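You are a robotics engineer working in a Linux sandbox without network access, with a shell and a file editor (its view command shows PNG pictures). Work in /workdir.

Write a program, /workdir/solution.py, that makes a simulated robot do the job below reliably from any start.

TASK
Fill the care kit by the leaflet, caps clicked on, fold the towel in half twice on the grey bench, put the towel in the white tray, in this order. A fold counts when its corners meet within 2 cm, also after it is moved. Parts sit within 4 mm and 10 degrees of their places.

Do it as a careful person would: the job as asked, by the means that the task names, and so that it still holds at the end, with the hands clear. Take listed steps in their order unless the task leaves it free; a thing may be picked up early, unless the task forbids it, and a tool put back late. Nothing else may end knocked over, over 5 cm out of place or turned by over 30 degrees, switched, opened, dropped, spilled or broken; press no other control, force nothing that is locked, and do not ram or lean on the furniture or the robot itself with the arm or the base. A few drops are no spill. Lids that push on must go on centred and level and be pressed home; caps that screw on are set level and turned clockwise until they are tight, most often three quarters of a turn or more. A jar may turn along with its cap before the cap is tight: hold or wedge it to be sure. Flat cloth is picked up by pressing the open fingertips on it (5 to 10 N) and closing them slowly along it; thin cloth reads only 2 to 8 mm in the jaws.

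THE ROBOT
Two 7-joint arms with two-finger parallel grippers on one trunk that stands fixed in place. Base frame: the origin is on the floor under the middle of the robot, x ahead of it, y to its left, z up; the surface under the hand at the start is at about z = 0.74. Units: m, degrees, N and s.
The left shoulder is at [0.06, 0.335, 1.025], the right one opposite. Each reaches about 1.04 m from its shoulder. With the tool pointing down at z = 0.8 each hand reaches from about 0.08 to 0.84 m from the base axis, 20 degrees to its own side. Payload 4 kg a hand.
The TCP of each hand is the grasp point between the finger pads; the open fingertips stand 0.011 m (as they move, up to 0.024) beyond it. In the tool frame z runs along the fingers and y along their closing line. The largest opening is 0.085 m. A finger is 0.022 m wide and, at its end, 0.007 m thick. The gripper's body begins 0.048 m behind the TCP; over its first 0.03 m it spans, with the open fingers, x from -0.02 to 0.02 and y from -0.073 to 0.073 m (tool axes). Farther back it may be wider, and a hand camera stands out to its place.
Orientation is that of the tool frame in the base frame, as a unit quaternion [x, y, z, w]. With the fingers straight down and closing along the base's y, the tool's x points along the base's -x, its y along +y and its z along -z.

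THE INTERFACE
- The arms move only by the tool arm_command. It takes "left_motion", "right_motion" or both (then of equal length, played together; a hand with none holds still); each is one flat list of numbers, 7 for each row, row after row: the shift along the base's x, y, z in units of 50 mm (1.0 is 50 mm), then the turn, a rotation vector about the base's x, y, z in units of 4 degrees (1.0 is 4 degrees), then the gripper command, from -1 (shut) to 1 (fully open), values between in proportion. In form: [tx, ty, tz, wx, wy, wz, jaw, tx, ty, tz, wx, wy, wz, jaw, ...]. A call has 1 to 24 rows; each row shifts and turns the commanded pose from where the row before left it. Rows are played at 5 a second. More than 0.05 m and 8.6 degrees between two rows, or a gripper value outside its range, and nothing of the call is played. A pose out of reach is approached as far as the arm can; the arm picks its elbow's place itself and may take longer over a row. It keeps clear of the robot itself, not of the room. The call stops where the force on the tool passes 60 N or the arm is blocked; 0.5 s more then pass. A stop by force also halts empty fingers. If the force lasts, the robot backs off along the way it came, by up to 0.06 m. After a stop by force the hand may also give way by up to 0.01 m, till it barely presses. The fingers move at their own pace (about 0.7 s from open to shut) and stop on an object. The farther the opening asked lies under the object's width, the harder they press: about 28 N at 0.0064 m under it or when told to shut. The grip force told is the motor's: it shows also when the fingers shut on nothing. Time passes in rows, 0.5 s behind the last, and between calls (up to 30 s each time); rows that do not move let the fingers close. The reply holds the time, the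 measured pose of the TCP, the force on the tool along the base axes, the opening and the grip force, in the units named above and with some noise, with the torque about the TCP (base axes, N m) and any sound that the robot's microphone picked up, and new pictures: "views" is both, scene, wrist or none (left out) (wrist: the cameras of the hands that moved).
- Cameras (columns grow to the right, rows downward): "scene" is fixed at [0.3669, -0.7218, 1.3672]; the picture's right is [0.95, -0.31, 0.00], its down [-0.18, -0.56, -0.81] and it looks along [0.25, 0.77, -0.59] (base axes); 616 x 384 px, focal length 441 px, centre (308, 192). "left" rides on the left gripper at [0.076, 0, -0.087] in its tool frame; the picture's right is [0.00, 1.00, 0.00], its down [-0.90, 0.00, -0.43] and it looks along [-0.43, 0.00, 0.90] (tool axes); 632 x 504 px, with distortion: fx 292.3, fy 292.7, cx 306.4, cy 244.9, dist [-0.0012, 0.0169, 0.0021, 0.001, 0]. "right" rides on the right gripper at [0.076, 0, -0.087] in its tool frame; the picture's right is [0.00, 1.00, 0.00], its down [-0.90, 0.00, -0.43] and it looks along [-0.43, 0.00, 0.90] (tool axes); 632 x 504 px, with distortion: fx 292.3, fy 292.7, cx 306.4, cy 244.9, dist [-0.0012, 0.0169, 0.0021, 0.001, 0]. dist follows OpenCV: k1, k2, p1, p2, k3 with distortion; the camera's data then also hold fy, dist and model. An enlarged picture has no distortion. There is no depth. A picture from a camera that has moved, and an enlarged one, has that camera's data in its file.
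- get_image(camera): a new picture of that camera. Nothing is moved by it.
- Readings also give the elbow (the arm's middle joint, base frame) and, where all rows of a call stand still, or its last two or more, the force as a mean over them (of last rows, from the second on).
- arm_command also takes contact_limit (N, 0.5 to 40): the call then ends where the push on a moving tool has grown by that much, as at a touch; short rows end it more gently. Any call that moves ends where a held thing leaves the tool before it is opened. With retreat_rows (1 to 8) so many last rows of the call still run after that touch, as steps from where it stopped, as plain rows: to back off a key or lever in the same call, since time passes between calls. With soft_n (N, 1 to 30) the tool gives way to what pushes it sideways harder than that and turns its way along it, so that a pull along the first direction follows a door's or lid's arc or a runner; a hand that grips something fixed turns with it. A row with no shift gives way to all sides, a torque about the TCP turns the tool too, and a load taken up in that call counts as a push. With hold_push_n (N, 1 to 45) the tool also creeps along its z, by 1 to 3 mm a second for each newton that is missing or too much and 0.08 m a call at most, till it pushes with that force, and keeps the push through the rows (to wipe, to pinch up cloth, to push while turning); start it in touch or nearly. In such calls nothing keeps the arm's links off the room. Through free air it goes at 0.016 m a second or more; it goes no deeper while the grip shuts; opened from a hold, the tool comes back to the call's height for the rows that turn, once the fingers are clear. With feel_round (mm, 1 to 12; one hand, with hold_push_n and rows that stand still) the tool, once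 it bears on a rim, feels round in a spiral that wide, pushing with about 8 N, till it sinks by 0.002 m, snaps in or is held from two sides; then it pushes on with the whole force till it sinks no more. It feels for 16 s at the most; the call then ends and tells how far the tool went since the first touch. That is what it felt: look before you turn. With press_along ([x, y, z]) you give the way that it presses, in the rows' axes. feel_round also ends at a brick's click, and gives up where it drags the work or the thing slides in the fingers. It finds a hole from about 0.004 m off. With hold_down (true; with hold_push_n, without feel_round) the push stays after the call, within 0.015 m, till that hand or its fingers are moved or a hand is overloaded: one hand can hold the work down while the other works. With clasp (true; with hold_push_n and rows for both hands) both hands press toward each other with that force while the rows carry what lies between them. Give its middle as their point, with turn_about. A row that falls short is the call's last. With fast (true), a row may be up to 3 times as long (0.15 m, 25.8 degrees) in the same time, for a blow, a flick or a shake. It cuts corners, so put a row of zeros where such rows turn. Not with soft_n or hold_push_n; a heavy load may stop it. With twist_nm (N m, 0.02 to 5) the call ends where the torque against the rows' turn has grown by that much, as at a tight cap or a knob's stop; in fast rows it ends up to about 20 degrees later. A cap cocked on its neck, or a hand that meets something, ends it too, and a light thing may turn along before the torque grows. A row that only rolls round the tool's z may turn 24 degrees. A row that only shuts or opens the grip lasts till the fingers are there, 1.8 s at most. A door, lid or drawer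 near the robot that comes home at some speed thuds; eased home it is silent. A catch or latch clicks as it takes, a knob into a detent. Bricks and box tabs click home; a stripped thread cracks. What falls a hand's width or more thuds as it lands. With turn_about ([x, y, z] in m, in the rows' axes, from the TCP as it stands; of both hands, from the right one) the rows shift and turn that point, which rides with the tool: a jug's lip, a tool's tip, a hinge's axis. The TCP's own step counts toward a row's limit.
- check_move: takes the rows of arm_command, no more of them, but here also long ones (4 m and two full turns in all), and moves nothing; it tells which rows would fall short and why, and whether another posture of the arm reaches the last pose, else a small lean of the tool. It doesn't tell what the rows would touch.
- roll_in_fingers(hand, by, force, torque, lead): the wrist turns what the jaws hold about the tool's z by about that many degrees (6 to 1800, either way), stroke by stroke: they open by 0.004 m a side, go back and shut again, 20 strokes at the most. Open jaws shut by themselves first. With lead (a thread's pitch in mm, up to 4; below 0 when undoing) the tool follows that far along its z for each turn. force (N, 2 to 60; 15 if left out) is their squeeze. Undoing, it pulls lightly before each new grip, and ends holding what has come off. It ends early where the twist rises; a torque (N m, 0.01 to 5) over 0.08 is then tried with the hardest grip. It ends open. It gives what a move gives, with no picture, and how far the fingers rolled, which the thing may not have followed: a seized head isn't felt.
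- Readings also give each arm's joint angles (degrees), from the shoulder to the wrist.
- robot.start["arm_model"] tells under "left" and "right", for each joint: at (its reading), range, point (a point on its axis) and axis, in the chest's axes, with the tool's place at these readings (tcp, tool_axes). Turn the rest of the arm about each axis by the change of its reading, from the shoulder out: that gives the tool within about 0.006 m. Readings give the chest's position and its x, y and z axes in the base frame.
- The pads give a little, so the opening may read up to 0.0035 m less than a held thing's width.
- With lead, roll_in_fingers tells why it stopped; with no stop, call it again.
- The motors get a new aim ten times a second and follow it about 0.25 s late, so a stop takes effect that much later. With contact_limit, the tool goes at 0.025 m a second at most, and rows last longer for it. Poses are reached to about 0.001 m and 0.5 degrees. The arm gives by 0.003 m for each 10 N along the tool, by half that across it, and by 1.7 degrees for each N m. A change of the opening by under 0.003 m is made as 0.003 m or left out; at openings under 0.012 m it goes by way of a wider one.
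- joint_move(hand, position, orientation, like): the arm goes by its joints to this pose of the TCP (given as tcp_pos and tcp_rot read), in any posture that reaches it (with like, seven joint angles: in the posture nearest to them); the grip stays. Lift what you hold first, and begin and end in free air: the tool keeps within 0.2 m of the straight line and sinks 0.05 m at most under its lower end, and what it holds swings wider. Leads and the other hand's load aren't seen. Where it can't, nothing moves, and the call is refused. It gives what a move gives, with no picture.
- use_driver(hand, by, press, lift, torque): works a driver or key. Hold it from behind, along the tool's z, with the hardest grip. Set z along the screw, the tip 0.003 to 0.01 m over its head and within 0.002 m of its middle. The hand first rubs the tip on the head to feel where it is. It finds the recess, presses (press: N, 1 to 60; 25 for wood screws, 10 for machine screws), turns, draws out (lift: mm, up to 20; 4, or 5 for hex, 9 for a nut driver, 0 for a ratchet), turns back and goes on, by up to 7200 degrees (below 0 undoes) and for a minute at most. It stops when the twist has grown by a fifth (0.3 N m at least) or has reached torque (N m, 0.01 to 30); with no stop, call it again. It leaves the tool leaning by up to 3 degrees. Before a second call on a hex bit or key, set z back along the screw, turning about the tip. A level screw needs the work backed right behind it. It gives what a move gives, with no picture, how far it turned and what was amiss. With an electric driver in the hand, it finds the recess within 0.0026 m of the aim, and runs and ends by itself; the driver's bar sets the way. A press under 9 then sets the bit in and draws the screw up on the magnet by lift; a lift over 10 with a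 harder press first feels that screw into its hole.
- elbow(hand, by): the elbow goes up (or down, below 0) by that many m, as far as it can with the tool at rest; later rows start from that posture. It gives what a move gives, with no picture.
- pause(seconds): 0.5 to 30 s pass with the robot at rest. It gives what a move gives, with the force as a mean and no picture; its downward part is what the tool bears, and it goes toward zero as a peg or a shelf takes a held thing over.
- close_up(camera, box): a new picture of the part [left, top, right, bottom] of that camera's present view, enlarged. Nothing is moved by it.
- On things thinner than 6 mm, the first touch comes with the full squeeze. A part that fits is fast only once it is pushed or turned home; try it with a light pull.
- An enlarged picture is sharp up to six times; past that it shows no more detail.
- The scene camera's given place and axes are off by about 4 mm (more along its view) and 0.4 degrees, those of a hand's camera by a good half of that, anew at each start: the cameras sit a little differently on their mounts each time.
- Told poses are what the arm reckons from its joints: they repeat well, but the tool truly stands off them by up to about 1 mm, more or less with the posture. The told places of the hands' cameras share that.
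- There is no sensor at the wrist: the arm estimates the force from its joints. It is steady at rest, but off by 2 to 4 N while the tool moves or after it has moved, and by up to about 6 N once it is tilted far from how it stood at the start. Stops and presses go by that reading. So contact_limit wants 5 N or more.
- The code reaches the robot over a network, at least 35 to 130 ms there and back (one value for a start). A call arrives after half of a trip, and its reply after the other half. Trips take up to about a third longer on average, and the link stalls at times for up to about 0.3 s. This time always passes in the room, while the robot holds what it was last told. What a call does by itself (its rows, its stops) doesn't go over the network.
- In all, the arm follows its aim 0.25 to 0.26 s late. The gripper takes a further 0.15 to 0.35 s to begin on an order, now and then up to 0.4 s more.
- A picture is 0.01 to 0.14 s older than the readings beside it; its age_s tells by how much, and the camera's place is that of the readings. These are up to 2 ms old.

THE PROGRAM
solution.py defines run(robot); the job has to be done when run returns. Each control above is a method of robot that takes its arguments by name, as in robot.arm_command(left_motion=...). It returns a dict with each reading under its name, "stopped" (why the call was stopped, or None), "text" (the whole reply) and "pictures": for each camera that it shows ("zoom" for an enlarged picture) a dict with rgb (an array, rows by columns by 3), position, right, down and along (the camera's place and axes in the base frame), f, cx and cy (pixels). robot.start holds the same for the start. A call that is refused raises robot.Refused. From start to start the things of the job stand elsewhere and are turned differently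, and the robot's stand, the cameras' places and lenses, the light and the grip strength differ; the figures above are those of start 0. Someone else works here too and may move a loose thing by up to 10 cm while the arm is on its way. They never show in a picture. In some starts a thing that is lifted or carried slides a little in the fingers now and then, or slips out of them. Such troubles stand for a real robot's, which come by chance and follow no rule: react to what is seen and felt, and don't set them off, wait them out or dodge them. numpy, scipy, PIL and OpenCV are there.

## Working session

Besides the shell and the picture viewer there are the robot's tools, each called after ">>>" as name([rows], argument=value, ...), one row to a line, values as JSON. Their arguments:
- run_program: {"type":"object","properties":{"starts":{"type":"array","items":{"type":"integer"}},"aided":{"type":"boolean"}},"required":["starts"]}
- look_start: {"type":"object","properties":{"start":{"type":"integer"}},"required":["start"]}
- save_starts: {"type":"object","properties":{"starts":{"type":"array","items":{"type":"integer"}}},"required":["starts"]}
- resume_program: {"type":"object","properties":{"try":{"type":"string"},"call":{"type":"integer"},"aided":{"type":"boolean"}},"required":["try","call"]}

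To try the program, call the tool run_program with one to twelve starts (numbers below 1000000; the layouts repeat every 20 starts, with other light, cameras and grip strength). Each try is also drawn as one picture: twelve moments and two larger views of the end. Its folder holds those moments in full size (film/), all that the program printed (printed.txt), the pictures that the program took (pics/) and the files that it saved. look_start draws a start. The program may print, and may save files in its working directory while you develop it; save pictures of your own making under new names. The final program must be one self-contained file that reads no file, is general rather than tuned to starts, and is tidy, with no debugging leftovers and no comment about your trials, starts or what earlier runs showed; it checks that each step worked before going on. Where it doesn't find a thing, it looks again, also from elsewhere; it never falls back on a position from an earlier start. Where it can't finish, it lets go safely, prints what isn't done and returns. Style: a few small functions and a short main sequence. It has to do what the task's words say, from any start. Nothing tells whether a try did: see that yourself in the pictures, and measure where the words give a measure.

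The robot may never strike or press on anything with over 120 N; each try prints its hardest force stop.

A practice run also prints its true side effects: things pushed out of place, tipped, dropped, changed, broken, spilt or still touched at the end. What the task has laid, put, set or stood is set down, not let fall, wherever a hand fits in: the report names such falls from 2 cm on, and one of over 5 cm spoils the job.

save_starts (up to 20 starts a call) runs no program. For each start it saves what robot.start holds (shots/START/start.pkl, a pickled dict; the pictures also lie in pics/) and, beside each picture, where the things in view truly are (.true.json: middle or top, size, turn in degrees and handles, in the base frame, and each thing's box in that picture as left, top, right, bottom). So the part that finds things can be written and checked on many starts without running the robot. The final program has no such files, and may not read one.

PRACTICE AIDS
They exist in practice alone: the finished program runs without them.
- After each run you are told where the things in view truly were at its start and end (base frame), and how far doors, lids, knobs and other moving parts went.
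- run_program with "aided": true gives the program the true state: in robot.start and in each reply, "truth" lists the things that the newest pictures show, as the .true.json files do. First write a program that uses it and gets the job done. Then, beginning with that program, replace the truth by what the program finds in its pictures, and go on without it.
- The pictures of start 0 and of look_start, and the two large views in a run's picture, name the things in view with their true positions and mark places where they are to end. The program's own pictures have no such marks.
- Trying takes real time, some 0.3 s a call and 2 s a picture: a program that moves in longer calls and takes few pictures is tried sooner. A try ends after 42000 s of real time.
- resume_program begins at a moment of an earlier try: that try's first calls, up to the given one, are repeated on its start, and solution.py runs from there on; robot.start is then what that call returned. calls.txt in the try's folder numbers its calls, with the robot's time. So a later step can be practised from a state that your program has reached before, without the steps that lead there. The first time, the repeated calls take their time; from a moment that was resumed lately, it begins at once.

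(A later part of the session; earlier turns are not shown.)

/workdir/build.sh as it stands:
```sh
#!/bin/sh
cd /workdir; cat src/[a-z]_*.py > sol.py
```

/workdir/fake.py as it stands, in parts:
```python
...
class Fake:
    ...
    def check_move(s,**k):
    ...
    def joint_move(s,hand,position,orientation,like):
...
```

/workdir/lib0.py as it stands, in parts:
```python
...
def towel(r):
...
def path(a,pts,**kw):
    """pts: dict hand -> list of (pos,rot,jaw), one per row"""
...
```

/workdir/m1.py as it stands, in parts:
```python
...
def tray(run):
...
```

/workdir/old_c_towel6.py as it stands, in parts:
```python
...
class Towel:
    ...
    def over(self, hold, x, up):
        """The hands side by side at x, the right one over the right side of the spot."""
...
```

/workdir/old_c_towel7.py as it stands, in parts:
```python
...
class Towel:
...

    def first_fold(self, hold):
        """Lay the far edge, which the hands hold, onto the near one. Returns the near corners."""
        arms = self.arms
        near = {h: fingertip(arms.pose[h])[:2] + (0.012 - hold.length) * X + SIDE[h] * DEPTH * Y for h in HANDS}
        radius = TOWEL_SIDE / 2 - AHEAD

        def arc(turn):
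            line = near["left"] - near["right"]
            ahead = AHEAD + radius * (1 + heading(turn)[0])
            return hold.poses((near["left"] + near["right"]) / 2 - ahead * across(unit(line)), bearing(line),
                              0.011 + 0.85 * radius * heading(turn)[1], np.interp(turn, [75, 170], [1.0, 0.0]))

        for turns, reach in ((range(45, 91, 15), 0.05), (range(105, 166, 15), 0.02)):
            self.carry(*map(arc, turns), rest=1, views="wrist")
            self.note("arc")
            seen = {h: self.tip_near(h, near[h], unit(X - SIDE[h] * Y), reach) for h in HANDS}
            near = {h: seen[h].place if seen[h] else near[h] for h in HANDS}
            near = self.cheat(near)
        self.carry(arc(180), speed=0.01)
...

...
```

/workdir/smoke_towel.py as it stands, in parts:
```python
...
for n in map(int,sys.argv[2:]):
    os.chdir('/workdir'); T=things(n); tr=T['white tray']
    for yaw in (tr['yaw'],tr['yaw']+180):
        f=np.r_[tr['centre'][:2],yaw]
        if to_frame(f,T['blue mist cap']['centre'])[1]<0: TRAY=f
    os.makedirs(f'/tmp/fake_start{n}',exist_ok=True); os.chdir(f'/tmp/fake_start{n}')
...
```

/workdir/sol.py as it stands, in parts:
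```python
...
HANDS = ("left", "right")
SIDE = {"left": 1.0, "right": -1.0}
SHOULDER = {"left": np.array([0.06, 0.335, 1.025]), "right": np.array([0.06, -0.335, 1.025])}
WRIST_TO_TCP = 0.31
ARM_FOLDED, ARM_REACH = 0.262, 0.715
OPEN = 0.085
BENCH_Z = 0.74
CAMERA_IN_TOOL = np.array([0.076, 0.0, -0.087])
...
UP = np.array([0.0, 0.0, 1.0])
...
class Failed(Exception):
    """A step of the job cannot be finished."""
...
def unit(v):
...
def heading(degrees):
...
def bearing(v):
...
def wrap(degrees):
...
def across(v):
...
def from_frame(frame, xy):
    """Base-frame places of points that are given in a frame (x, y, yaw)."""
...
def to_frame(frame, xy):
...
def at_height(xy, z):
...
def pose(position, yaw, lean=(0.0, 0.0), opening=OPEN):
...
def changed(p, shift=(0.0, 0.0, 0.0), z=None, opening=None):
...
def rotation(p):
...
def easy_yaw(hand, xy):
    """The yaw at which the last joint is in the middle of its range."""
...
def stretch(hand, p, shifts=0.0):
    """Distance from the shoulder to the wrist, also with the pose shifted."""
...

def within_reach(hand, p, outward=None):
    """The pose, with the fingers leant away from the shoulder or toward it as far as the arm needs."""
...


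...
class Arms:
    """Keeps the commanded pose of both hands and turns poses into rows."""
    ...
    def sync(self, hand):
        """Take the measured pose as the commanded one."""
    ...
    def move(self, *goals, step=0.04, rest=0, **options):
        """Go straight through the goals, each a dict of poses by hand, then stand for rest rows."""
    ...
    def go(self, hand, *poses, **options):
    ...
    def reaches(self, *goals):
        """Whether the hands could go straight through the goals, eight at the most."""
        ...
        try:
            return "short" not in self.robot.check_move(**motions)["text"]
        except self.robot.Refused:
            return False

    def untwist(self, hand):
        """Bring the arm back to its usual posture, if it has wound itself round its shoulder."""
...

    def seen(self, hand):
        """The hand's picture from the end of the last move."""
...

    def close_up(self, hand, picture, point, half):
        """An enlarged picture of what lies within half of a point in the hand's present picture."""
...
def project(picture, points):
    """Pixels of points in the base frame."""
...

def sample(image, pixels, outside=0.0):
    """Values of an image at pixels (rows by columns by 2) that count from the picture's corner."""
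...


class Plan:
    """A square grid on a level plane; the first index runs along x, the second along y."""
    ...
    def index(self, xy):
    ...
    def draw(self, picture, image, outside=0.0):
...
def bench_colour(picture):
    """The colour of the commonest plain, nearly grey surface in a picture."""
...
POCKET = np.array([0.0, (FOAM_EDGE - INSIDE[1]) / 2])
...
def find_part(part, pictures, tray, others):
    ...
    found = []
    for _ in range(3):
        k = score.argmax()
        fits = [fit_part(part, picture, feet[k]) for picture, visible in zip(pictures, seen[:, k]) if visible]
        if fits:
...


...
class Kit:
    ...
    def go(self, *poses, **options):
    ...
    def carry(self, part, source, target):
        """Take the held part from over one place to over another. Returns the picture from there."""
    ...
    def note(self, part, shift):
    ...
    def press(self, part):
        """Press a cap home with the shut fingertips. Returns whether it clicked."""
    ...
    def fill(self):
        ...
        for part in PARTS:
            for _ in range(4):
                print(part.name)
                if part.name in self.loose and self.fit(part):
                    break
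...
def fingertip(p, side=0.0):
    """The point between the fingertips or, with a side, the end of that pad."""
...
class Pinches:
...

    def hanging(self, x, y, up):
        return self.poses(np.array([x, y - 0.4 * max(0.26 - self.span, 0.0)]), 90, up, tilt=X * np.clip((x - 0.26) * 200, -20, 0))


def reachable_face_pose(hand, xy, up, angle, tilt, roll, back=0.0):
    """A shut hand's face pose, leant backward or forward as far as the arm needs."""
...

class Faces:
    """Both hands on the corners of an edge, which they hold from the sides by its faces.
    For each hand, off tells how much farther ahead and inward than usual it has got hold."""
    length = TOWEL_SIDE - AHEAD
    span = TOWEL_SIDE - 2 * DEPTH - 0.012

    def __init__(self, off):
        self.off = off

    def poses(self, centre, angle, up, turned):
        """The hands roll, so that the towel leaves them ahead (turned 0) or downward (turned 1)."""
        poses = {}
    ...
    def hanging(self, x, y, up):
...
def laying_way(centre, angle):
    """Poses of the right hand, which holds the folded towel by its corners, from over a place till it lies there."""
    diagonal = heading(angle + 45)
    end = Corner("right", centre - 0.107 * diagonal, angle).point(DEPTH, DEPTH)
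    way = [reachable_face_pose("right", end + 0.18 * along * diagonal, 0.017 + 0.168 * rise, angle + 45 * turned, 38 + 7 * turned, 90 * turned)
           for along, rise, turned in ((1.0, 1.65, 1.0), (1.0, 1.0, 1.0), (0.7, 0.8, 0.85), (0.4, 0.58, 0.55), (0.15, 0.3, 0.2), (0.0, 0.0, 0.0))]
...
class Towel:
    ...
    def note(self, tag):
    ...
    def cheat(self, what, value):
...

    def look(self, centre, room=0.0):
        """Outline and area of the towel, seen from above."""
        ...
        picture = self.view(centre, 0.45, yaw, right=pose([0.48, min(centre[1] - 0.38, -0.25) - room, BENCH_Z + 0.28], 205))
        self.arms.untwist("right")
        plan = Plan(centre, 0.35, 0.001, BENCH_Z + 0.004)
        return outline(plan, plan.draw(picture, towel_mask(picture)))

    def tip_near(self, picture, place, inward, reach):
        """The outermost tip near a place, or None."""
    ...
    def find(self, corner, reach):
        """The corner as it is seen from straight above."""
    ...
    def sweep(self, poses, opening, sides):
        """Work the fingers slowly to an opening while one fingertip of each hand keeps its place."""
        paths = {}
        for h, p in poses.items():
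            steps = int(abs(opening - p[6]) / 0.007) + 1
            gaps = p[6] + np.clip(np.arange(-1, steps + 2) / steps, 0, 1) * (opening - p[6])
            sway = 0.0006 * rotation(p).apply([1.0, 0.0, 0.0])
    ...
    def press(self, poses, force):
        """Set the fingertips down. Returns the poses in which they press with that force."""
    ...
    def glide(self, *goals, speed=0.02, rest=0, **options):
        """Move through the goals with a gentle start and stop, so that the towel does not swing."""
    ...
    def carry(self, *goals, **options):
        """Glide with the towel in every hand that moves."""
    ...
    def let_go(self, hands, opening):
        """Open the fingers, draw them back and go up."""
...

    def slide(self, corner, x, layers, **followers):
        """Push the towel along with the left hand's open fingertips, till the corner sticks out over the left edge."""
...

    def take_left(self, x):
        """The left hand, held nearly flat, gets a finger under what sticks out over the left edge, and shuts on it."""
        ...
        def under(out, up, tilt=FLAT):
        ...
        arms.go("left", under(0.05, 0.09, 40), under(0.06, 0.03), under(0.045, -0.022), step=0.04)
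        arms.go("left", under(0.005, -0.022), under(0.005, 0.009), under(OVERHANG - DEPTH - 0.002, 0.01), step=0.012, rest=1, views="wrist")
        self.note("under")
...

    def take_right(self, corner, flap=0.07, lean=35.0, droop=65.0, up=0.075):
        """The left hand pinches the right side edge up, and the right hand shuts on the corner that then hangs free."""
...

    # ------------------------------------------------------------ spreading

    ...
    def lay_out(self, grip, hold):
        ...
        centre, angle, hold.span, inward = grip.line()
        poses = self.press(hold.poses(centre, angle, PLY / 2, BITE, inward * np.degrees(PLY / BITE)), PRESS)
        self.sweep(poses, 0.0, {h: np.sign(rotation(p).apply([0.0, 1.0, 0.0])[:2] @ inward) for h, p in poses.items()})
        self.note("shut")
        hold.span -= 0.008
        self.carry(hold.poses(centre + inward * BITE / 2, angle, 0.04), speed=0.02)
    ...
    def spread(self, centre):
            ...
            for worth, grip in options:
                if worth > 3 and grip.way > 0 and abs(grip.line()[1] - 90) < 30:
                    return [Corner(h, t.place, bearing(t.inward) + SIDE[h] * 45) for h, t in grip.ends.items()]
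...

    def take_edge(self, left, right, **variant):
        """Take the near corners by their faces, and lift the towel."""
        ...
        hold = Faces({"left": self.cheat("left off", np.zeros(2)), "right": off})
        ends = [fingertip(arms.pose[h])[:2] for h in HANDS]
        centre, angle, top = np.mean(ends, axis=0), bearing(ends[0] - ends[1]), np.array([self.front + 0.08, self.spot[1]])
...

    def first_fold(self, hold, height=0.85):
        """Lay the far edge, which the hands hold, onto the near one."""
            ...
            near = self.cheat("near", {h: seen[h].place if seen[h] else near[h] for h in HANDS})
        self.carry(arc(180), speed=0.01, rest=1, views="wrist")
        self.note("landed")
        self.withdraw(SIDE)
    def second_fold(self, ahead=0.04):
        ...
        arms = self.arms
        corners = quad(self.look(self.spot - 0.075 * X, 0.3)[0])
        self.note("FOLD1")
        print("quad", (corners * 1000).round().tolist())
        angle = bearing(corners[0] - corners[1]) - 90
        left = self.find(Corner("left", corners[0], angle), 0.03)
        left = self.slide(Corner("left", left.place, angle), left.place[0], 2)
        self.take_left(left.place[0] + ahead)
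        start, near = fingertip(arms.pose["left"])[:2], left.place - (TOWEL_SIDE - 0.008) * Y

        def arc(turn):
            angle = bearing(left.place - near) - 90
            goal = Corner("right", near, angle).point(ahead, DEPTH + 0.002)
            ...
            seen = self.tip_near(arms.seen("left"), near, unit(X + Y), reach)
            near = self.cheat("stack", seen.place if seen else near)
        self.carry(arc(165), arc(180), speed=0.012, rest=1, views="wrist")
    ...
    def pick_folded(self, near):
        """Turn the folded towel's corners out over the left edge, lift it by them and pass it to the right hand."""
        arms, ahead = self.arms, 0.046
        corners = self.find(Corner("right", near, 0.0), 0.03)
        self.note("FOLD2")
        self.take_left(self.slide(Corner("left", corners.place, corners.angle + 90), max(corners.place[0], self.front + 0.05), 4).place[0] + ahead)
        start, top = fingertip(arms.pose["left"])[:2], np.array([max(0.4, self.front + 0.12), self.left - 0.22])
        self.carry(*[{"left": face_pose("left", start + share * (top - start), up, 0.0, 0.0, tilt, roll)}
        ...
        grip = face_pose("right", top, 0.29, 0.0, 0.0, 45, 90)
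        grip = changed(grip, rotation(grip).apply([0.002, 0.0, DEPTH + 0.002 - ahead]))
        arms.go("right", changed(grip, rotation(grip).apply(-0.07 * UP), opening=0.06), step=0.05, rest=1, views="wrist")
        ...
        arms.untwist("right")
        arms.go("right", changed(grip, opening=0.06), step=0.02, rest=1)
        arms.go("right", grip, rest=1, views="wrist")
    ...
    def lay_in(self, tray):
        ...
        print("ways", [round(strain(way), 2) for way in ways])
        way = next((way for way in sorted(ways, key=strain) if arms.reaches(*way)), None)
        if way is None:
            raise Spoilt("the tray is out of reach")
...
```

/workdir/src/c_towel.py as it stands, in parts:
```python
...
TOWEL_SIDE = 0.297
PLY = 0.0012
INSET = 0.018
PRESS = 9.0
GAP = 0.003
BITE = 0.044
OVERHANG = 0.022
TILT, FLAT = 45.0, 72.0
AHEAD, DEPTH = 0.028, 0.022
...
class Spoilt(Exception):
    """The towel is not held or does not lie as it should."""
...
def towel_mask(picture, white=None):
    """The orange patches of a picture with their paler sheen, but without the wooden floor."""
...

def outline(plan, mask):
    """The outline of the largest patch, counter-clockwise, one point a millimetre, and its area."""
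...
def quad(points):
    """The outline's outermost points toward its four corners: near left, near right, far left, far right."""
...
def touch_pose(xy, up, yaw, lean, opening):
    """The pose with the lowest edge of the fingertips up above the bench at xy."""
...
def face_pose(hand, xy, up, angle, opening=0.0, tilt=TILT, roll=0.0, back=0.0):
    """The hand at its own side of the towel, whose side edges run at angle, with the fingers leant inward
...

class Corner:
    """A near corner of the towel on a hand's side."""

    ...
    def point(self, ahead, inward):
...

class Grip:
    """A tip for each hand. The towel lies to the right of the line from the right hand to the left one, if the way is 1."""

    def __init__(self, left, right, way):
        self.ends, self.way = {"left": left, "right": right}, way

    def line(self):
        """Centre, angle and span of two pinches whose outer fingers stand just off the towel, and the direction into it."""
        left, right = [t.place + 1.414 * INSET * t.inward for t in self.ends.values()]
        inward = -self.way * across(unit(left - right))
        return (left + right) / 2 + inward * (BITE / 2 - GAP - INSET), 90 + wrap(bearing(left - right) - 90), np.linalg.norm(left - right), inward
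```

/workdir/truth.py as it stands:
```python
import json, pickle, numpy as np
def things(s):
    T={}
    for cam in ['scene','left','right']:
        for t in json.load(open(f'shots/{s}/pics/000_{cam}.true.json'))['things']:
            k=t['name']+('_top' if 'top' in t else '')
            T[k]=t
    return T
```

View /workdir/viz/a.png

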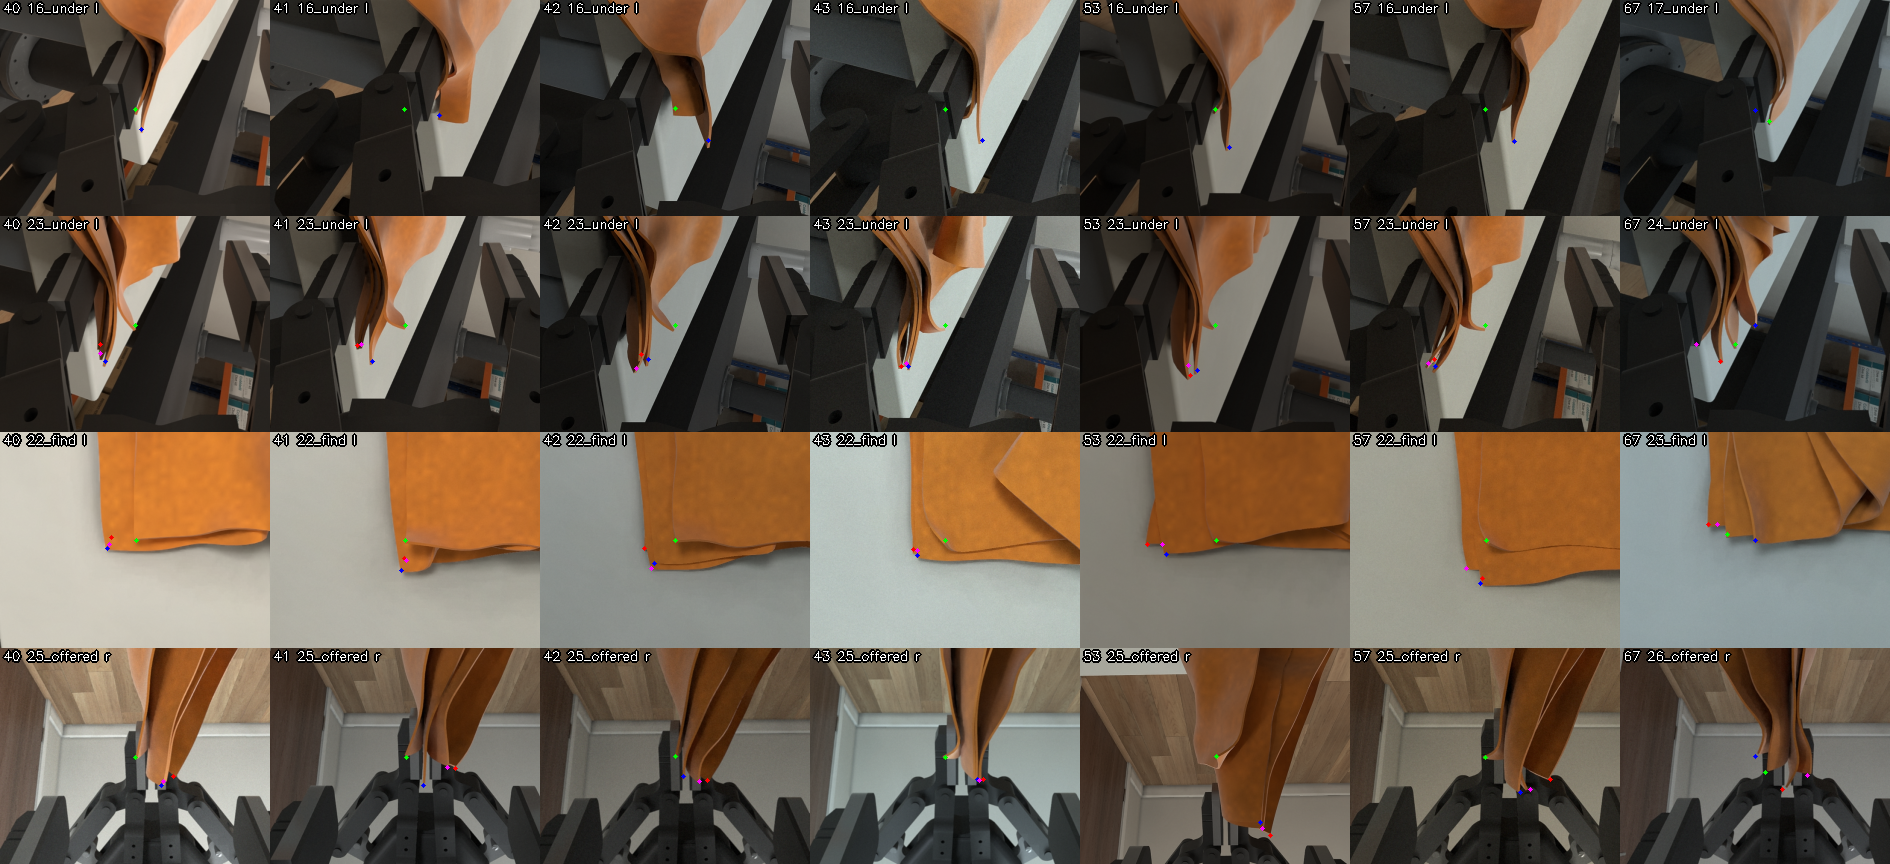

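```bash
cd /workdir; cat > t16.py <<'EOF'
import sys,glob,pickle,numpy as np,json
from sol import *
for d in sorted(glob.glob(f'runs/{sys.argv[1]}_start*')):
    fs=sorted(glob.glob(d+'/snap_*.pkl')); J=[json.loads(l) for l in open(d+'/joints.jsonl')]
    for i,f in enumerate(fs[:-1]):
        if f.endswith('landed.pkl'):
            a=pickle.load(open(f,'rb')); b=pickle.load(open(fs[i+1],'rb')); c=a['corners']; o=np.argsort(-c[:,1]); o=sorted(o[:2],key=lambda k:c[k,2])+sorted(o[2:],key=lambda k:c[k,2])
            print(d[-7:],'LB LT RB RT',((b['corners']-c)[o][:,:2]*1000).round().astype(int).tolist(),'in hand',[(rotation(a['pose'][h]).inv().apply(c[o[k]]-fingertip(a['pose'][h]))*1000).round().astype(int).tolist() for h,k in(('left',1),('right',3))])
            print('      Fy',[(r['left']['f'][1],r['right']['f'][1],round(r['left']['w']*1000,1),round(r['right']['w']*1000,1)) for r in J if a['t']-0.1<=r['t']<=b['t']+0.1 and 'left' in r and 'right' in r])
EOF
python3 t16.py 045
```

```text
start40 LB LT RB RT [[1, 5], [-11, 2], [-1, -1], [-7, -6]] in hand [[-25, 1, -16], [-24, 1, -25]]
      Fy [(-1.9, 2.7, 1.5, 2.0), (-0.5, -1.4, 17.6, 17.6), (-0.9, -1.1, 17.6, 17.6), (1.0, 0.7, 17.6, 17.6)]
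start41 LB LT RB RT [[3, -2], [-12, -18], [-1, -2], [-3, -11]] in hand [[-20, 5, -4], [-26, -2, -19]]
      Fy [(-15.2, 10.5, 2.4, 1.9), (-2.5, -0.8, 17.6, 17.6), (-3.8, -0.5, 17.6, 17.6), (-2.5, -1.3, 17.6, 17.6)]
start42 LB LT RB RT [[1, 5], [-11, -2], [-1, 0], [-3, -7]] in hand [[-25, 1, -17], [-24, 1, -25]]
      Fy [(-0.3, 0.3, 1.5, 1.9), (1.3, -2.0, 17.5, 17.9), (0.3, 0.6, 17.5, 17.5), (0.9, -0.7, 17.5, 17.5)]
start43 LB LT RB RT [[-1, 34], [-6, 32], [-8, 21], [-13, 23]] in hand [[-26, 3, -17], [-25, 1, -24]]
      Fy [(-5.8, 4.2, 1.5, 2.0), (0.8, -2.1, 17.5, 17.5), (0.2, -1.7, 17.5, 17.5), (0.2, -0.7, 17.5, 17.5)]
start53 LB LT RB RT [[2, 1], [-15, 0], [0, -2], [0, 0]] in hand [[-22, -1, -27], [-48, 6, 0]]
      Fy [(0.5, 1.1, 1.9, 1.9), (2.6, -0.4, 17.6, 17.6), (0.8, 0.3, 17.6, 17.6), (0.8, -0.6, 17.6, 17.6)]
start57 LB LT RB RT [[-1, 2], [-6, 13], [-1, 0], [0, 0]] in hand [[-23, 7, -23], [-34, 14, 0]]
      Fy [(-0.1, 0.4, 1.7, 1.7), (1.4, 0.4, 17.5, 18.0), (-1.1, 0.4, 17.5, 18.0), (1.3, 0.5, 17.5, 18.0)]
start67 LB LT RB RT [[-1, 1], [-12, 1], [0, 0], [-6, -13]] in hand [[-20, 1, -26], [-28, -10, -23]]
      Fy [(-0.6, 1.9, 1.5, 1.5), (0.9, 1.7, 17.5, 18.2), (-0.3, 0.6, 17.5, 18.2), (-2.5, -0.9, 17.5, 18.2)]
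```

```bash
cd /workdir; python3 z2.py 6 300 '045_53,42,40:arc:left,right:w'
```

```text
18
```

View /workdir/viz/a.png

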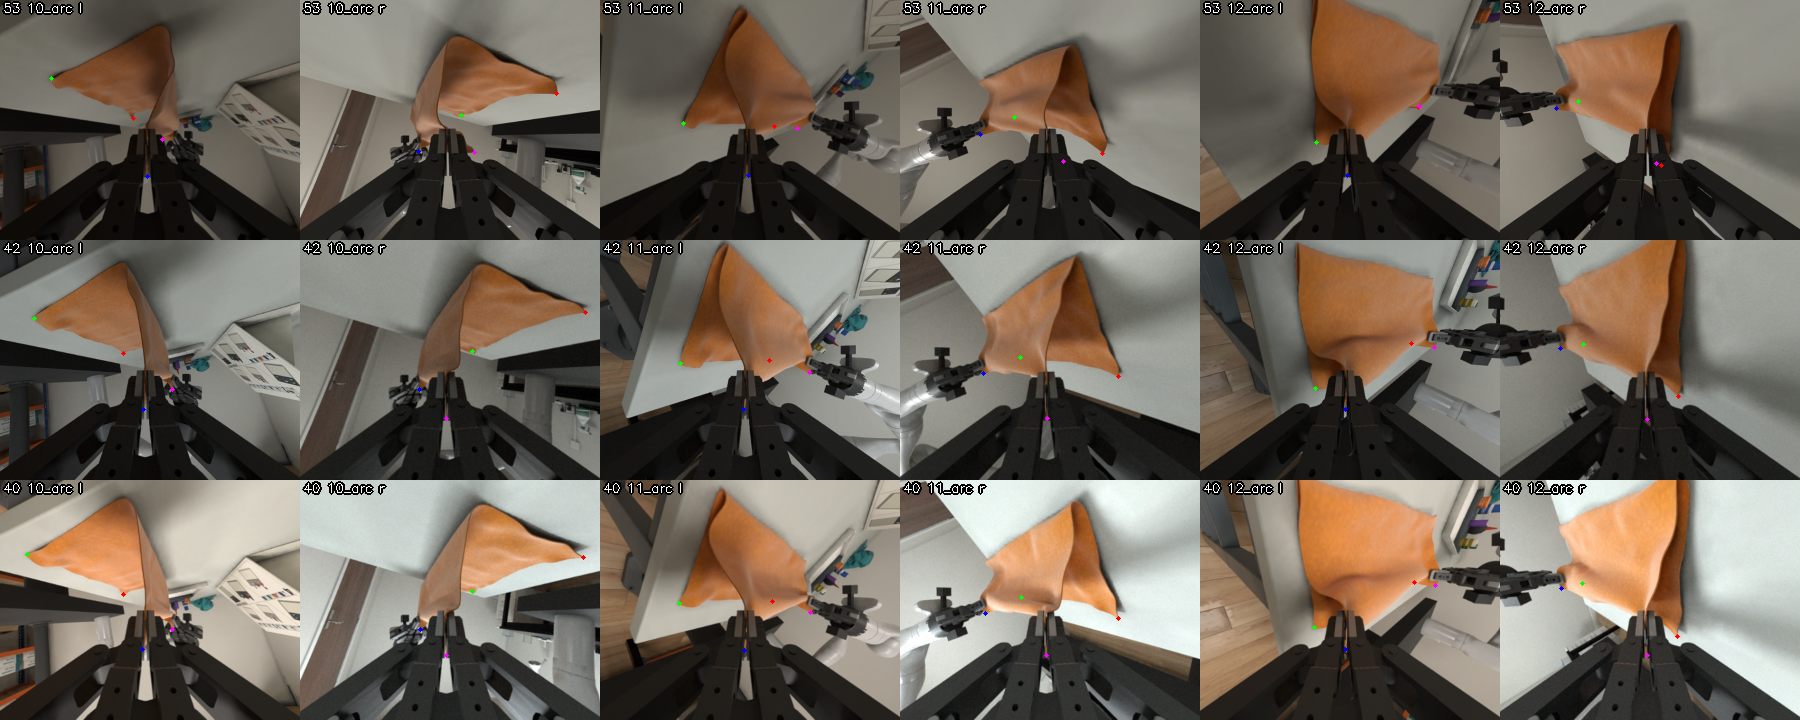

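```bash
cd /workdir; cat > t17.py <<'EOF'
import sys,glob,pickle,numpy as np
import sol
from sol import *
sol.print=lambda *a:None
def meet(rays,prior,sigma):
    A=[np.diag(1/np.asarray(sigma))]; b=[prior/np.asarray(sigma)]
    for o,p,s in rays:
        u=unit(p-o); P=(np.eye(3)-np.outer(u,u))/s; A.append(P); b.append(P@o)
    return np.linalg.lstsq(np.vstack(A),np.concatenate(b),rcond=None)[0]
tw=Towel(None)
for d in sorted(glob.glob(f'runs/{sys.argv[1]}_start*')):
    S=[pickle.load(open(f,'rb')) for f in sorted(glob.glob(d+'/snap_*_arc.pkl'))][:3]
    if len(S)<3: continue
    c=S[0]['corners']; low=np.argsort(c[:,2])[:2]; low=low[np.argsort(-c[low,1])]
    for h,k in zip(HANDS,low):
        rays=[]; out=[]
        for s in S:
            t=tw.tip_near(s['wide'][h],s['corners'][k,:2],unit(X-SIDE[h]*Y),0.04)
            out.append(None if t is None else ((t.place-s['corners'][k,:2])*1000).round().astype(int).tolist())
            rays.append(None if t is None else (s['wide'][h]['position'],at_height(t.place,BENCH_Z+0.003)))
        true=S[2]['corners'][k]; res=[]
        for w in ((None,0.0015,0.001),(0.006,0.0015,0.001)):
            e=meet([(*r,s) for r,s in zip(rays,w) if r and s],at_height(true,BENCH_Z+0.003),[1,1,0.008]); res.append(((e-true)*1000).round().astype(int).tolist())
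        print(d[-2:],h[0],'z',round(true[2]*1000-740),'moved',[((s['corners'][k]-true)[:2]*1000).round().astype(int).tolist() for s in S[:2]],out,'tri',res)
EOF
python3 t17.py 045 | sed 's/, /,/g'
```

```text
40 l z 1 moved [[-4,2],[0,0]] [[0,1],[1,1],[1,1]] tri [[2,2,3],[3,2,4]]
40 r z 11 moved [[6,2],[-1,0]] [[12,3],[-3,9],[-8,6]] tri [[-8,8,-9],[-11,10,-12]]
41 l z 1 moved [[-2,0],[0,0]] [[1,1],[1,0],[2,1]] tri [[3,3,4],[4,3,4]]
41 r z 9 moved [[5,1],[0,0]] [[39,0],[-8,-3],[-6,1]] tri [[-6,-1,-5],[-2,-2,-3]]
42 l z 1 moved [[-5,1],[0,0]] [[-2,3],[-3,3],[-7,-16]] tri [[-5,-10,2],[-6,-10,1]]
42 r z 6 moved [[8,2],[0,1]] [[-2,-1],[-2,-2],[-5,-1]] tri [[-7,1,-6],[-9,2,-7]]
43 l z 1 moved [[-6,2],[0,1]] [[-6,-1],[-6,0],[-8,-11]] tri [[-23,-18,-12],[-22,-17,-10]]
43 r z 7 moved [[13,3],[2,1]] [[9,21],[-1,2],[-2,4]] tri [[-7,7,-9],[-2,5,-5]]
53 l z 1 moved [[-19,12],[-7,6]] [[-12,-17],[-9,-11],[-10,-12]] tri [[-29,-22,-14],[-29,-22,-13]]
53 r z 18 moved [[32,8],[13,4]] [[-26,17],[-22,13],[7,0]] tri [[20,-9,-1],[19,-8,-1]]
57 l z 1 moved [[-13,6],[-3,2]] [[2,1],[1,0],[-1,-1]] tri [[-10,-6,-7],[-11,-6,-8]]
57 r z 5 moved [[18,6],[5,2]] [[-3,-2],[0,3],[1,5]] tri [[-4,10,-8],[-5,10,-9]]
67 l z 1 moved [[-2,1],[0,0]] [[3,-2],[2,-1],[0,-1]] tri [[0,-1,2],[0,-1,2]]
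67 r z 1 moved [[2,1],[0,0]] [None,[6,-1],[2,-1]] tri [[1,1,0],[1,1,0]]
```

```bash
cd /workdir; mkdir -p old_src8; cp src/*.py old_src8/
python3 - <<'EOF'
def sub(f,pairs):
    s=open(f).read()
    for a,b in pairs:
        assert s.count(a)==1,(f,a,s.count(a))
        s=s.replace(a,b)
    open(f,'w').write(s)
def between(f,a,b):
    s=open(f).read(); i=s.index(a); return s[i:s.index(b,i)]
A,C,D='src/a_base.py','src/c_towel.py','src/d_fold.py'
sub(A,[
('ARM_FOLDED, ARM_REACH = 0.262, 0.715\n','ARM_FOLDED, ARM_REACH = 0.262, 0.715\nUPPER_ARM, FOREARM = 0.42, 0.315\n'),
('def within_reach(hand, p, outward=None):','''def at_ease(hand, p):
    """Whether the arm reaches a pose without standing its upper arm on end."""
    return ARM_FOLDED + 0.01 < stretch(hand, p) < ARM_REACH and stretch(hand, p, -UPPER_ARM * UP) > FOREARM + 0.03


def within_reach(hand, p, outward=None):'''),
('''            return "short" not in self.robot.check_move(**motions)["text"]
''','''            self.checked = self.robot.check_move(**motions)["text"]
            return "short" not in self.checked
'''),
(between(A,'    def untwist(self, hand):','    def seen(self'),'''    def twisted(self, hand):
        """Whether the arm has wound itself round its shoulder or has turned its wrist over."""
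        joints, p = self.reply[hand + "_joint angles"], self.pose[hand]
        toward = -SIDE[hand] * bearing(p[:3] - WRIST_TO_TCP * rotation(p).apply(UP) - SHOULDER[hand])
        return joints[1] < 0 or abs(joints[0] - toward) > 75 or joints[5] < 0

    def untwist(self, hand, p=None):
        """If the arm is twisted, go by its joints to a pose, or to the present one, in the usual posture."""
        if not self.twisted(hand):
            return
        p = self.pose[hand] if p is None else p
        wrist = p[:3] - WRIST_TO_TCP * rotation(p).apply(UP)
        like = [-SIDE[hand] * bearing(wrist - SHOULDER[hand]) - 15, 25, -25, 100, 10, 60, SIDE[hand] * (easy_yaw(hand, wrist) - p[3])]
        print("untwist", hand, self.reply[hand + "_joint angles"])
        try:
            self.reply = self.robot.joint_move(hand=hand, position=p[:3].tolist(), orientation=rotation(p).as_quat().tolist(),
                                               like=[float(np.clip(j, -170, 170)) for j in like])
        except self.robot.Refused as why:
            print("   now refused", why)
            return
        print("   now", self.reply[hand + "_joint angles"], self.reply["t"])
        self.pose[hand] = changed(p, opening=self.pose[hand][6])
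        self.sync(hand)

'''),
('def sample(image, pixels, outside=0.0):','''def triangulate(pictures, pixels, guess):
    """The point that is seen at a pixel of each picture, and by how much the lines of sight miss it."""
    def misses(point):
        return np.concatenate([(project(p, point) - pixel) / p["f"] * np.linalg.norm(guess - p["position"]) for p, pixel in zip(pictures, pixels)])

    fit = least_squares(misses, guess, x_scale=0.01, gtol=None)
    return fit.x, np.abs(fit.fun).max()


def sample(image, pixels, outside=0.0):'''),
])
sub(C,[
('INSET = 0.018\nPRESS = 9.0\nGAP = 0.003\n','PRESS = 9.0\n'),
('def outline(plan, mask):','''def lowest_point(picture, white, place, reach):
    """The pixel of the towel's lowest point in a picture, within reach of a place."""
    scale = picture["f"] / np.linalg.norm(place - picture["position"])
    labels = ndimage.label(towel_mask(picture, white), np.ones((3, 3)))[0]
    pixels = np.argwhere((labels > 0) & (np.bincount(labels.ravel())[labels] > 300))[:, ::-1] + 0.5
    pixels = pixels[np.linalg.norm(pixels - project(picture, place), axis=1) < reach * scale]
    if not len(pixels):
        raise Spoilt("no corner hangs from the left hand")
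    return pixels[pixels[:, 1] > pixels[:, 1].max() - 0.001 * scale].mean(axis=0) + [0.0, 0.001 * scale]


def outline(plan, mask):'''),
(between(C,'class Grip:','        return (left + right) / 2 + inward')+'''        return (left + right) / 2 + inward * (BITE / 2 - GAP - INSET), 90 + wrap(bearing(left - right) - 90), np.linalg.norm(left - right), inward''',
'''class Grip:
    """A tip for each hand. The towel lies to the right of the line from the right hand to the left one, if the way is 1."""
    inset = {"left": 0.026, "right": 0.026}

    def __init__(self, left, right, way):
        self.ends, self.way = {"left": left, "right": right}, way

    def line(self):
        """Centre, angle and span of two pinches just inside the tips, and the direction into the towel."""
        left, right = [t.place + self.inset[h] * t.inward for h, t in self.ends.items()]
        return (left + right) / 2, 90 + wrap(bearing(left - right) - 90), np.linalg.norm(left - right), -self.way * across(unit(left - right))'''),
('''class Corner:
''','''def eased(hand, poses_of):
    """The poses that poses_of gives for the least backward lean at which the arm is at ease in them all."""
    options = map(poses_of, sorted(range(-20, 40), key=abs))
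    return next((poses for poses in options if all(at_ease(hand, p) for p in poses)), poses_of(0))


def easy_face_pose(hand, xy, up, angle, tilt=TILT, roll=0.0, back=0.0):
    return eased(hand, lambda more: [face_pose(hand, xy, up, angle, 0.0, tilt, roll, back + more)])[0]


class Corner:
'''),
])
sub(D,[
(between(D,'def reachable_face_pose','class Faces:'),''),
(between(D,'class Faces:','    def hanging(self, x, y, up):\n        return self.poses(np.array([x, y]), 90, up, 1.0)'),'''class Faces:
    """Both hands on the corners of an edge, which they hold from the sides by its faces."""
    length = TOWEL_SIDE - AHEAD
    span = TOWEL_SIDE - 2 * DEPTH - 0.012

    def poses(self, centre, angle, up, turned):
        """The hands roll, so that the towel leaves them ahead (turned 0) or downward (turned 1)."""
        return {h: easy_face_pose(h, centre + SIDE[h] * self.span / 2 * heading(angle), up, angle - 90, TILT + 10 * turned, 80 * turned, 8 * turned)
                for h in HANDS}

'''),
('centre - 0.107 * diagonal','centre - 0.099 * diagonal'),
('way = [reachable_face_pose(','way = [easy_face_pose('),
(between(D,'    def look(self, centre','    def tip_near'),'''    def park(self, y):
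        """The right hand's waiting pose. A twisted arm is lifted and brought there at once."""
        arms, p = self.arms, pose([0.48, y, BENCH_Z + 0.28], 205)
        if arms.twisted("right"):
            here = arms.pose["right"]
            arms.go("right", within_reach("right", changed(here, -0.04 * np.r_[Y, 0.0], z=max(here[2], BENCH_Z + 0.22), opening=OPEN)), step=0.05)
            arms.untwist("right", p)
        return p

    def look(self, centre, room=0.0):
        """Outline and area of the towel, seen from above."""
        yaw = min((180, 270), key=lambda y: abs(y - self.arms.pose["left"][3]))
        picture = self.view(centre, 0.45, yaw, right=self.park(min(centre[1] - 0.38, -0.25) - room))
        self.arms.untwist("right")
        plan = Plan(centre, 0.35, 0.001, BENCH_Z + 0.004)
        return outline(plan, plan.draw(picture, towel_mask(picture)))

    def locate(self, centre):
        """The towel's outline and area from right above it. It is looked for round a place, then round others."""
        for place in (centre, *(self.spot + step for step in ((0.0, -0.25), (0.2, 0.0), (-0.15, 0.0)))):
            points, area = self.look(place)
            if area > 0.004:
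                middle = points.mean(axis=0)
                return self.look(middle) if np.linalg.norm(middle - place) > 0.08 else (points, area)
        raise Failed("the towel was not found on the bench")

'''),
(between(D,'    def slide(self, corner','    def take_left'),'''    def slide(self, corner, layers, *places, **followers):
        """Push the towel along with the left hand's open fingertips, so that the corner goes through the places."""
        arms = self.arms
        way, yaw = [corner] + [Corner("left", np.array(place), 0.0) for place in places], 270 if corner.angle < 45 else 90
        start, *way = [within_reach("left", touch_pose(c.point(0.06, 0.048), layers * PLY, yaw + c.angle, (0.0, 0.0), OPEN), heading(c.angle))
                       for c in way]
        arms.go("left", changed(start, 0.1 * UP), step=0.05)
        arms.untwist("left")
        pressed = self.press({"left": start}, 6.0)["left"]
        self.glide({"left": pressed, **{h: arms.pose[h] for h in followers}},
                   *[{"left": changed(p, pressed[:3] - start[:3]), **followers} for p in way], speed=0.015)
        arms.go("left", changed(way[-1], 0.02 * UP), changed(way[-1], 0.08 * UP), step=0.03)
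        self.note("slid")

    def smooth(self, hand, corner, floor):
        """Stroke the folded towel's corners flat, from the inside outward."""
        yaw = corner.angle - 45 + 180 * round((self.arms.pose[hand][3] - corner.angle + 45) / 180)
        start, end = [within_reach(hand, touch_pose(corner.point(d, d), floor + 4 * PLY + 0.001, yaw, (0.0, 0.0), 0.0)) for d in (0.03, 0.004)]
        self.arms.go(hand, changed(start, 0.05 * UP), step=0.05)
        self.arms.go(hand, changed(start, 0.02 * UP), start, end, changed(end, 0.02 * UP), step=0.01)
        self.arms.go(hand, changed(end, 0.1 * UP, opening=OPEN), rest=1, views="wrist")
        self.note("smoothed")

'''),
(between(D,'    def take_right','    # ------------------------------------------------------------ spreading'),'''    def take_right(self, corner):
        """The left hand pinches the right side edge up. The right hand looks at the corner that then hangs free
        from two sides, and shuts on it."""
        arms, yaw = self.arms, 270 + corner.angle
        pinch = touch_pose(corner.point(0.07 + BITE / 2, 0.028), PLY, yaw, (0.0, 0.0), BITE)
        lifted = touch_pose(corner.point(0.065, 0.028), 0.095, yaw, -35 * heading(corner.angle + 90), 0.0)
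        tip = at_height(corner.point(0.03, -0.017), BENCH_Z + 0.035)

        def round_tip(back, *shifts):
            p = face_pose("right", tip, 0.0, corner.angle, 0.0, 55, -65, back)
            return [changed(p, tip + rotation(p).apply(np.add([AHEAD, 0.0, DEPTH], shift)) - fingertip(p), opening=0.07) for shift in shifts]

        wait, *views = eased("right", lambda back: round_tip(back, (0.03, 0.0, -0.13), (-0.01, 0.025, -0.07), (-0.01, -0.025, -0.07)))
        arms.move({"left": changed(pinch, 0.08 * UP), "right": wait}, step=0.05)
        self.sweep(self.press({"left": pinch}, PRESS), 0.0, {"left": -1.0})
        self.carry({"left": lifted})
        pictures, pixels = [], []
        for view in views:
            arms.go("right", view, step=0.025, rest=2, views="wrist")
            self.note("flank")
            wide = arms.seen("right")
            pictures.append(arms.close_up("right", wide, tip, 0.055))
            pixels.append(lowest_point(pictures[-1], bench_colour(wide), tip, 0.05))
        expected, (tip, miss) = tip, triangulate(pictures, pixels, tip)
        print("   flank", ((tip - expected) * 1000).round().tolist(), round(miss * 1000, 1))
        self.cheat("flank", tip)
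        if miss > 0.004 or np.linalg.norm(tip - expected) > 0.05 or tip[2] < BENCH_Z + 0.01:
            raise Spoilt("no corner hangs from the left hand")
        before, grip = eased("right", lambda back: round_tip(back, (0.0, 0.0, -0.05), (0.0, 0.0, 0.0)))
        arms.go("right", before, grip, step=0.015, rest=1, contact_limit=15)
        arms.go("right", changed(grip, opening=0.0), rest=1)
        self.note("rightgrip")
        self.let_go(["left"], 0.04)
        self.carry({"right": easy_face_pose("right", corner.point(AHEAD - 0.01, DEPTH + 0.01), 0.022, corner.angle)})

'''),
('''        poses = self.press(hold.poses(centre, angle, PLY / 2, BITE, inward * np.degrees(PLY / BITE)), PRESS)
        self.sweep(poses, 0.0, {h: np.sign(rotation(p).apply([0.0, 1.0, 0.0])[:2] @ inward) for h, p in poses.items()})
''','''        poses = self.press(hold.poses(centre, angle, PLY / 2, BITE, inward * np.degrees(PLY / BITE)), PRESS)
        self.note("pressed")
        self.sweep(poses, 0.0, {h: np.round(rotation(p).apply([0.0, 1.0, 0.0])[:2] @ inward * 0.7) for h, p in poses.items()})
'''),
('''        for _ in range(3):
            points, area = self.look(centre)
''','''        for _ in range(4):
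            points, area = self.locate(centre)
'''),
('if worth > 3 and grip.way > 0 and abs(grip.line()[1] - 90) < 30:','if worth > 3 and grip.way > 0 and abs(grip.line()[1] - 90) < 30 and self.cheat("ready", True):'),
(between(D,'    def take_edge','        ends = [fingertip(arms.pose[h])[:2] for h in HANDS]'),'''    def take_edge(self, left, right):
        """Take the near corners by their faces, and lift the towel. The left corner is first
        pushed out over the edge and back, which unrolls it."""
        arms = self.arms
        x = max(left.place[0], 0.31, self.front + 0.05)
        goal = Corner("left", np.array([x, self.left - 0.005]), 0.0)
        self.slide(left, 1, (x, self.left + 0.033), goal.place)
        self.take_right(self.find(Corner("right", goal.place + right.place - left.place, right.angle), 0.09))
        left = self.find(goal, 0.07)
        self.cheat("right off", None)
        x, y = max(left.place[0], 0.31, self.front + 0.04), self.left + OVERHANG
        self.slide(left, 1, (x, y), right=easy_face_pose("right", np.array([x + AHEAD, y - TOWEL_SIDE + 0.045]), 0.022, 0.0))
        self.take_left(x + AHEAD + 0.002)
        self.cheat("left off", None)
        hold = Faces()
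'''),
('under(OVERHANG - DEPTH - 0.002, 0.01)','under(OVERHANG - DEPTH - 0.005, 0.01)'),
(between(D,'    def first_fold','        self.carry(arc(180), speed=0.01, rest=1, views="wrist")\n        self.note("landed")'),'''    def first_fold(self, hold):
        """Lay the far edge, which the hands hold, onto the near one. It stops short by what it creeps on when it is let go."""
        arms = self.arms
        near = {h: fingertip(arms.pose[h])[:2] + (0.035 - hold.length) * X + SIDE[h] * 0.01 * Y for h in HANDS}
        radius, hold.span = TOWEL_SIDE / 2 - AHEAD, TOWEL_SIDE - 2 * DEPTH - 0.008

        def arc(turn):
            left, right = near["left"] + 0.011 * X, near["right"] + 0.004 * X
            ahead = AHEAD + radius * (1 + heading(turn)[0])
            return hold.poses((left + right) / 2 - ahead * across(unit(left - right)), bearing(left - right),
                              0.011 + 0.7 * radius * heading(turn)[1], np.interp(turn, [75, 170], [1.0, 0.0]))

        for turns, reach in (((45, 60, 75, 90), 0.05), ((105, 120, 135), 0.03), ((150, 165), 0.009)):
            self.carry(*map(arc, turns), rest=1, views="wrist")
            self.note("arc")
            seen = {h: self.tip_near(arms.seen(h), near[h], unit(X - SIDE[h] * Y), reach) for h in HANDS}
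            near = self.cheat("near", {h: seen[h].place if seen[h] else near[h] for h in HANDS})
'''),
('''        corners = quad(self.look(self.spot - 0.075 * X, 0.3)[0])
        self.note("FOLD1")
        print("quad", (corners * 1000).round().tolist())
''','''        points, area = self.look(self.spot - 0.075 * X, 0.3)
        corners = quad(points)
        self.note("FOLD1")
        print("quad", (corners * 1000).round().tolist(), np.round(cv2.minAreaRect((points * 1000).astype(np.float32))[1]), round(area, 4))
'''),
('''        left = self.slide(Corner("left", left.place, angle), left.place[0], 2)
        self.take_left(left.place[0] + ahead)
        start, near = fingertip(arms.pose["left"])[:2], left.place - (TOWEL_SIDE - 0.008) * Y
''','''        end = np.array([left.place[0], self.left + OVERHANG])
        self.slide(Corner("left", left.place, angle), 2, end)
        self.take_left(end[0] + ahead)
        start, near = fingertip(arms.pose["left"])[:2], end - (TOWEL_SIDE - 0.008) * Y
'''),
('angle = bearing(left.place - near) - 90','angle = bearing(end - near) - 90'),
('near = self.cheat("stack", seen.place if seen else near)','near = self.cheat("stack", seen.place + [0.002, 0.003] if seen else near)'),
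('''        arms, ahead = self.arms, 0.046
''','''        arms, ahead = self.arms, 0.053
'''),
('''        self.take_left(self.slide(Corner("left", corners.place, corners.angle + 90), max(corners.place[0], self.front + 0.05), 4).place[0] + ahead)
''','''        self.smooth("left", corners, 0.0)
        corners = self.find(corners, 0.03)
        x = max(corners.place[0], self.front + 0.05)
        self.slide(Corner("left", corners.place, corners.angle + 90), 4, (x, self.left + OVERHANG))
        self.take_left(x + ahead)
'''),
('[0.002, 0.0, DEPTH + 0.002 - ahead]','[0.004, 0.0, DEPTH + 0.008 - ahead]'),
('''        arms.untwist("right")
        arms.go("right", changed(grip, opening=0.06), step=0.02, rest=1)''','''        arms.go("right", changed(grip, opening=0.06), step=0.02, rest=1)'''),
('''        way = next((way for way in sorted(ways, key=strain) if arms.reaches(*way)), None)
''','''        way = next((way for way in sorted(ways, key=strain) if arms.reaches(*way) or print("   way", arms.checked[:300])), None)
'''),
])
EOF
./build.sh; python3 -c "import sol"; grep -n "INSET\|GAP\|reachable_face" sol.py
```

```text
(no output)
```

```bash
cd /workdir; python3 - <<'EOF'
s=open('src/d_fold.py').read()
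s=s.replace('''        paths = {}
        for h, p in poses.items():
            steps = int(abs(opening - p[6]) / 0.007) + 1
''','''        paths, steps = {}, int(max(abs(opening - p[6]) for p in poses.values()) / 0.007) + 1
        for h, p in poses.items():
''')
open('src/d_fold.py','w').write(s)
s=open('src/a_base.py').read()
s=s.replace('least_squares(misses, guess, x_scale=0.01, gtol=None)','least_squares(misses, guess, method="lm")')
open('src/a_base.py','w').write(s)
import numpy as np, json
from truth import things
from sol import to_frame
out={}
for n in range(20):
    T=things(n); tr=T['white tray']
    for yaw in (tr['yaw'],tr['yaw']+180):
        f=np.r_[tr['centre'][:2],yaw]
        if to_frame(f,T['blue mist cap']['centre'])[1]<0: out[n]=f.tolist()
json.dump(out,open('trays.json','w'))
EOF
./build.sh; V=B python3 smoke_towel.py exp_towel9 0 10 | cut -c1-150
cat > exp_reach4.py <<'EOF'
import sys; sys.path.insert(0,'/workdir')
import sol, dev, json
from sol import *
sol.print=lambda *a:None
def run(robot):
    arms=Arms(robot); tw=Towel(arms); trays=json.load(open('/workdir/trays.json'))
    arms.go('left',pose([0.4,0.55,1.05],200),step=0.05)
    for n in range(20):
        bx,by=dev.BENCH[n]; front,left=bx-0.396,by+0.6425; tray=np.array(trays[str(n)])
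        arms.go('right',tw.park(min(left-0.17-0.38,-0.25)-0.3),step=0.05)
        top=np.array([max(0.4,front+0.12),left-0.22]); grip=face_pose('right',top,0.29,0.,0.,45,90); grip=changed(grip,rotation(grip).apply([0.004,0,-0.023]))
        why=arms.go('right',changed(grip,rotation(grip).apply(-0.07*UP)),grip,step=0.05)
        centre=from_frame(tray,POCKET); easy=easy_yaw('right',centre); res=[]
        for side in(0,90,-90):
            for more in (0,360):
                angle=easy-157+wrap(tray[2]+side-easy+157)+more; way=laying_way(centre,angle); ps=[g['right'] for g in way]
                if more and angle-easy>-157+360-60: continue
                strain=max(abs(stretch('right',p)-0.48) for p in ps)+max(abs(p[3]-easy) for p in ps)/1500
                ok=arms.reaches(*way); res.append((round(float(strain),2),round(angle),'ok' if ok else arms.checked[:110].replace('\n',' ')))
        dev.log(n,why,np.round(arms.reply['right_joint angles']).astype(int).tolist(),centre.round(2).tolist(),sorted(res))
EOF
cp exp_reach4.py solution.py
```

```text
0 102 216 {} GAPS {'rightgrip': 0.037, 'offered': 0.013, 'both': 0.015} LOW {'look area 0.0496l': -0.003, 'look area 0.0496r': -0.004, 'pressedl': -0.
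10 102 216 {} GAPS {'rightgrip': 0.037, 'offered': 0.013, 'both': 0.015} LOW {'look area 0.0494l': -0.003, 'look area 0.0494r': -0.004, 'pressedl': -0
```

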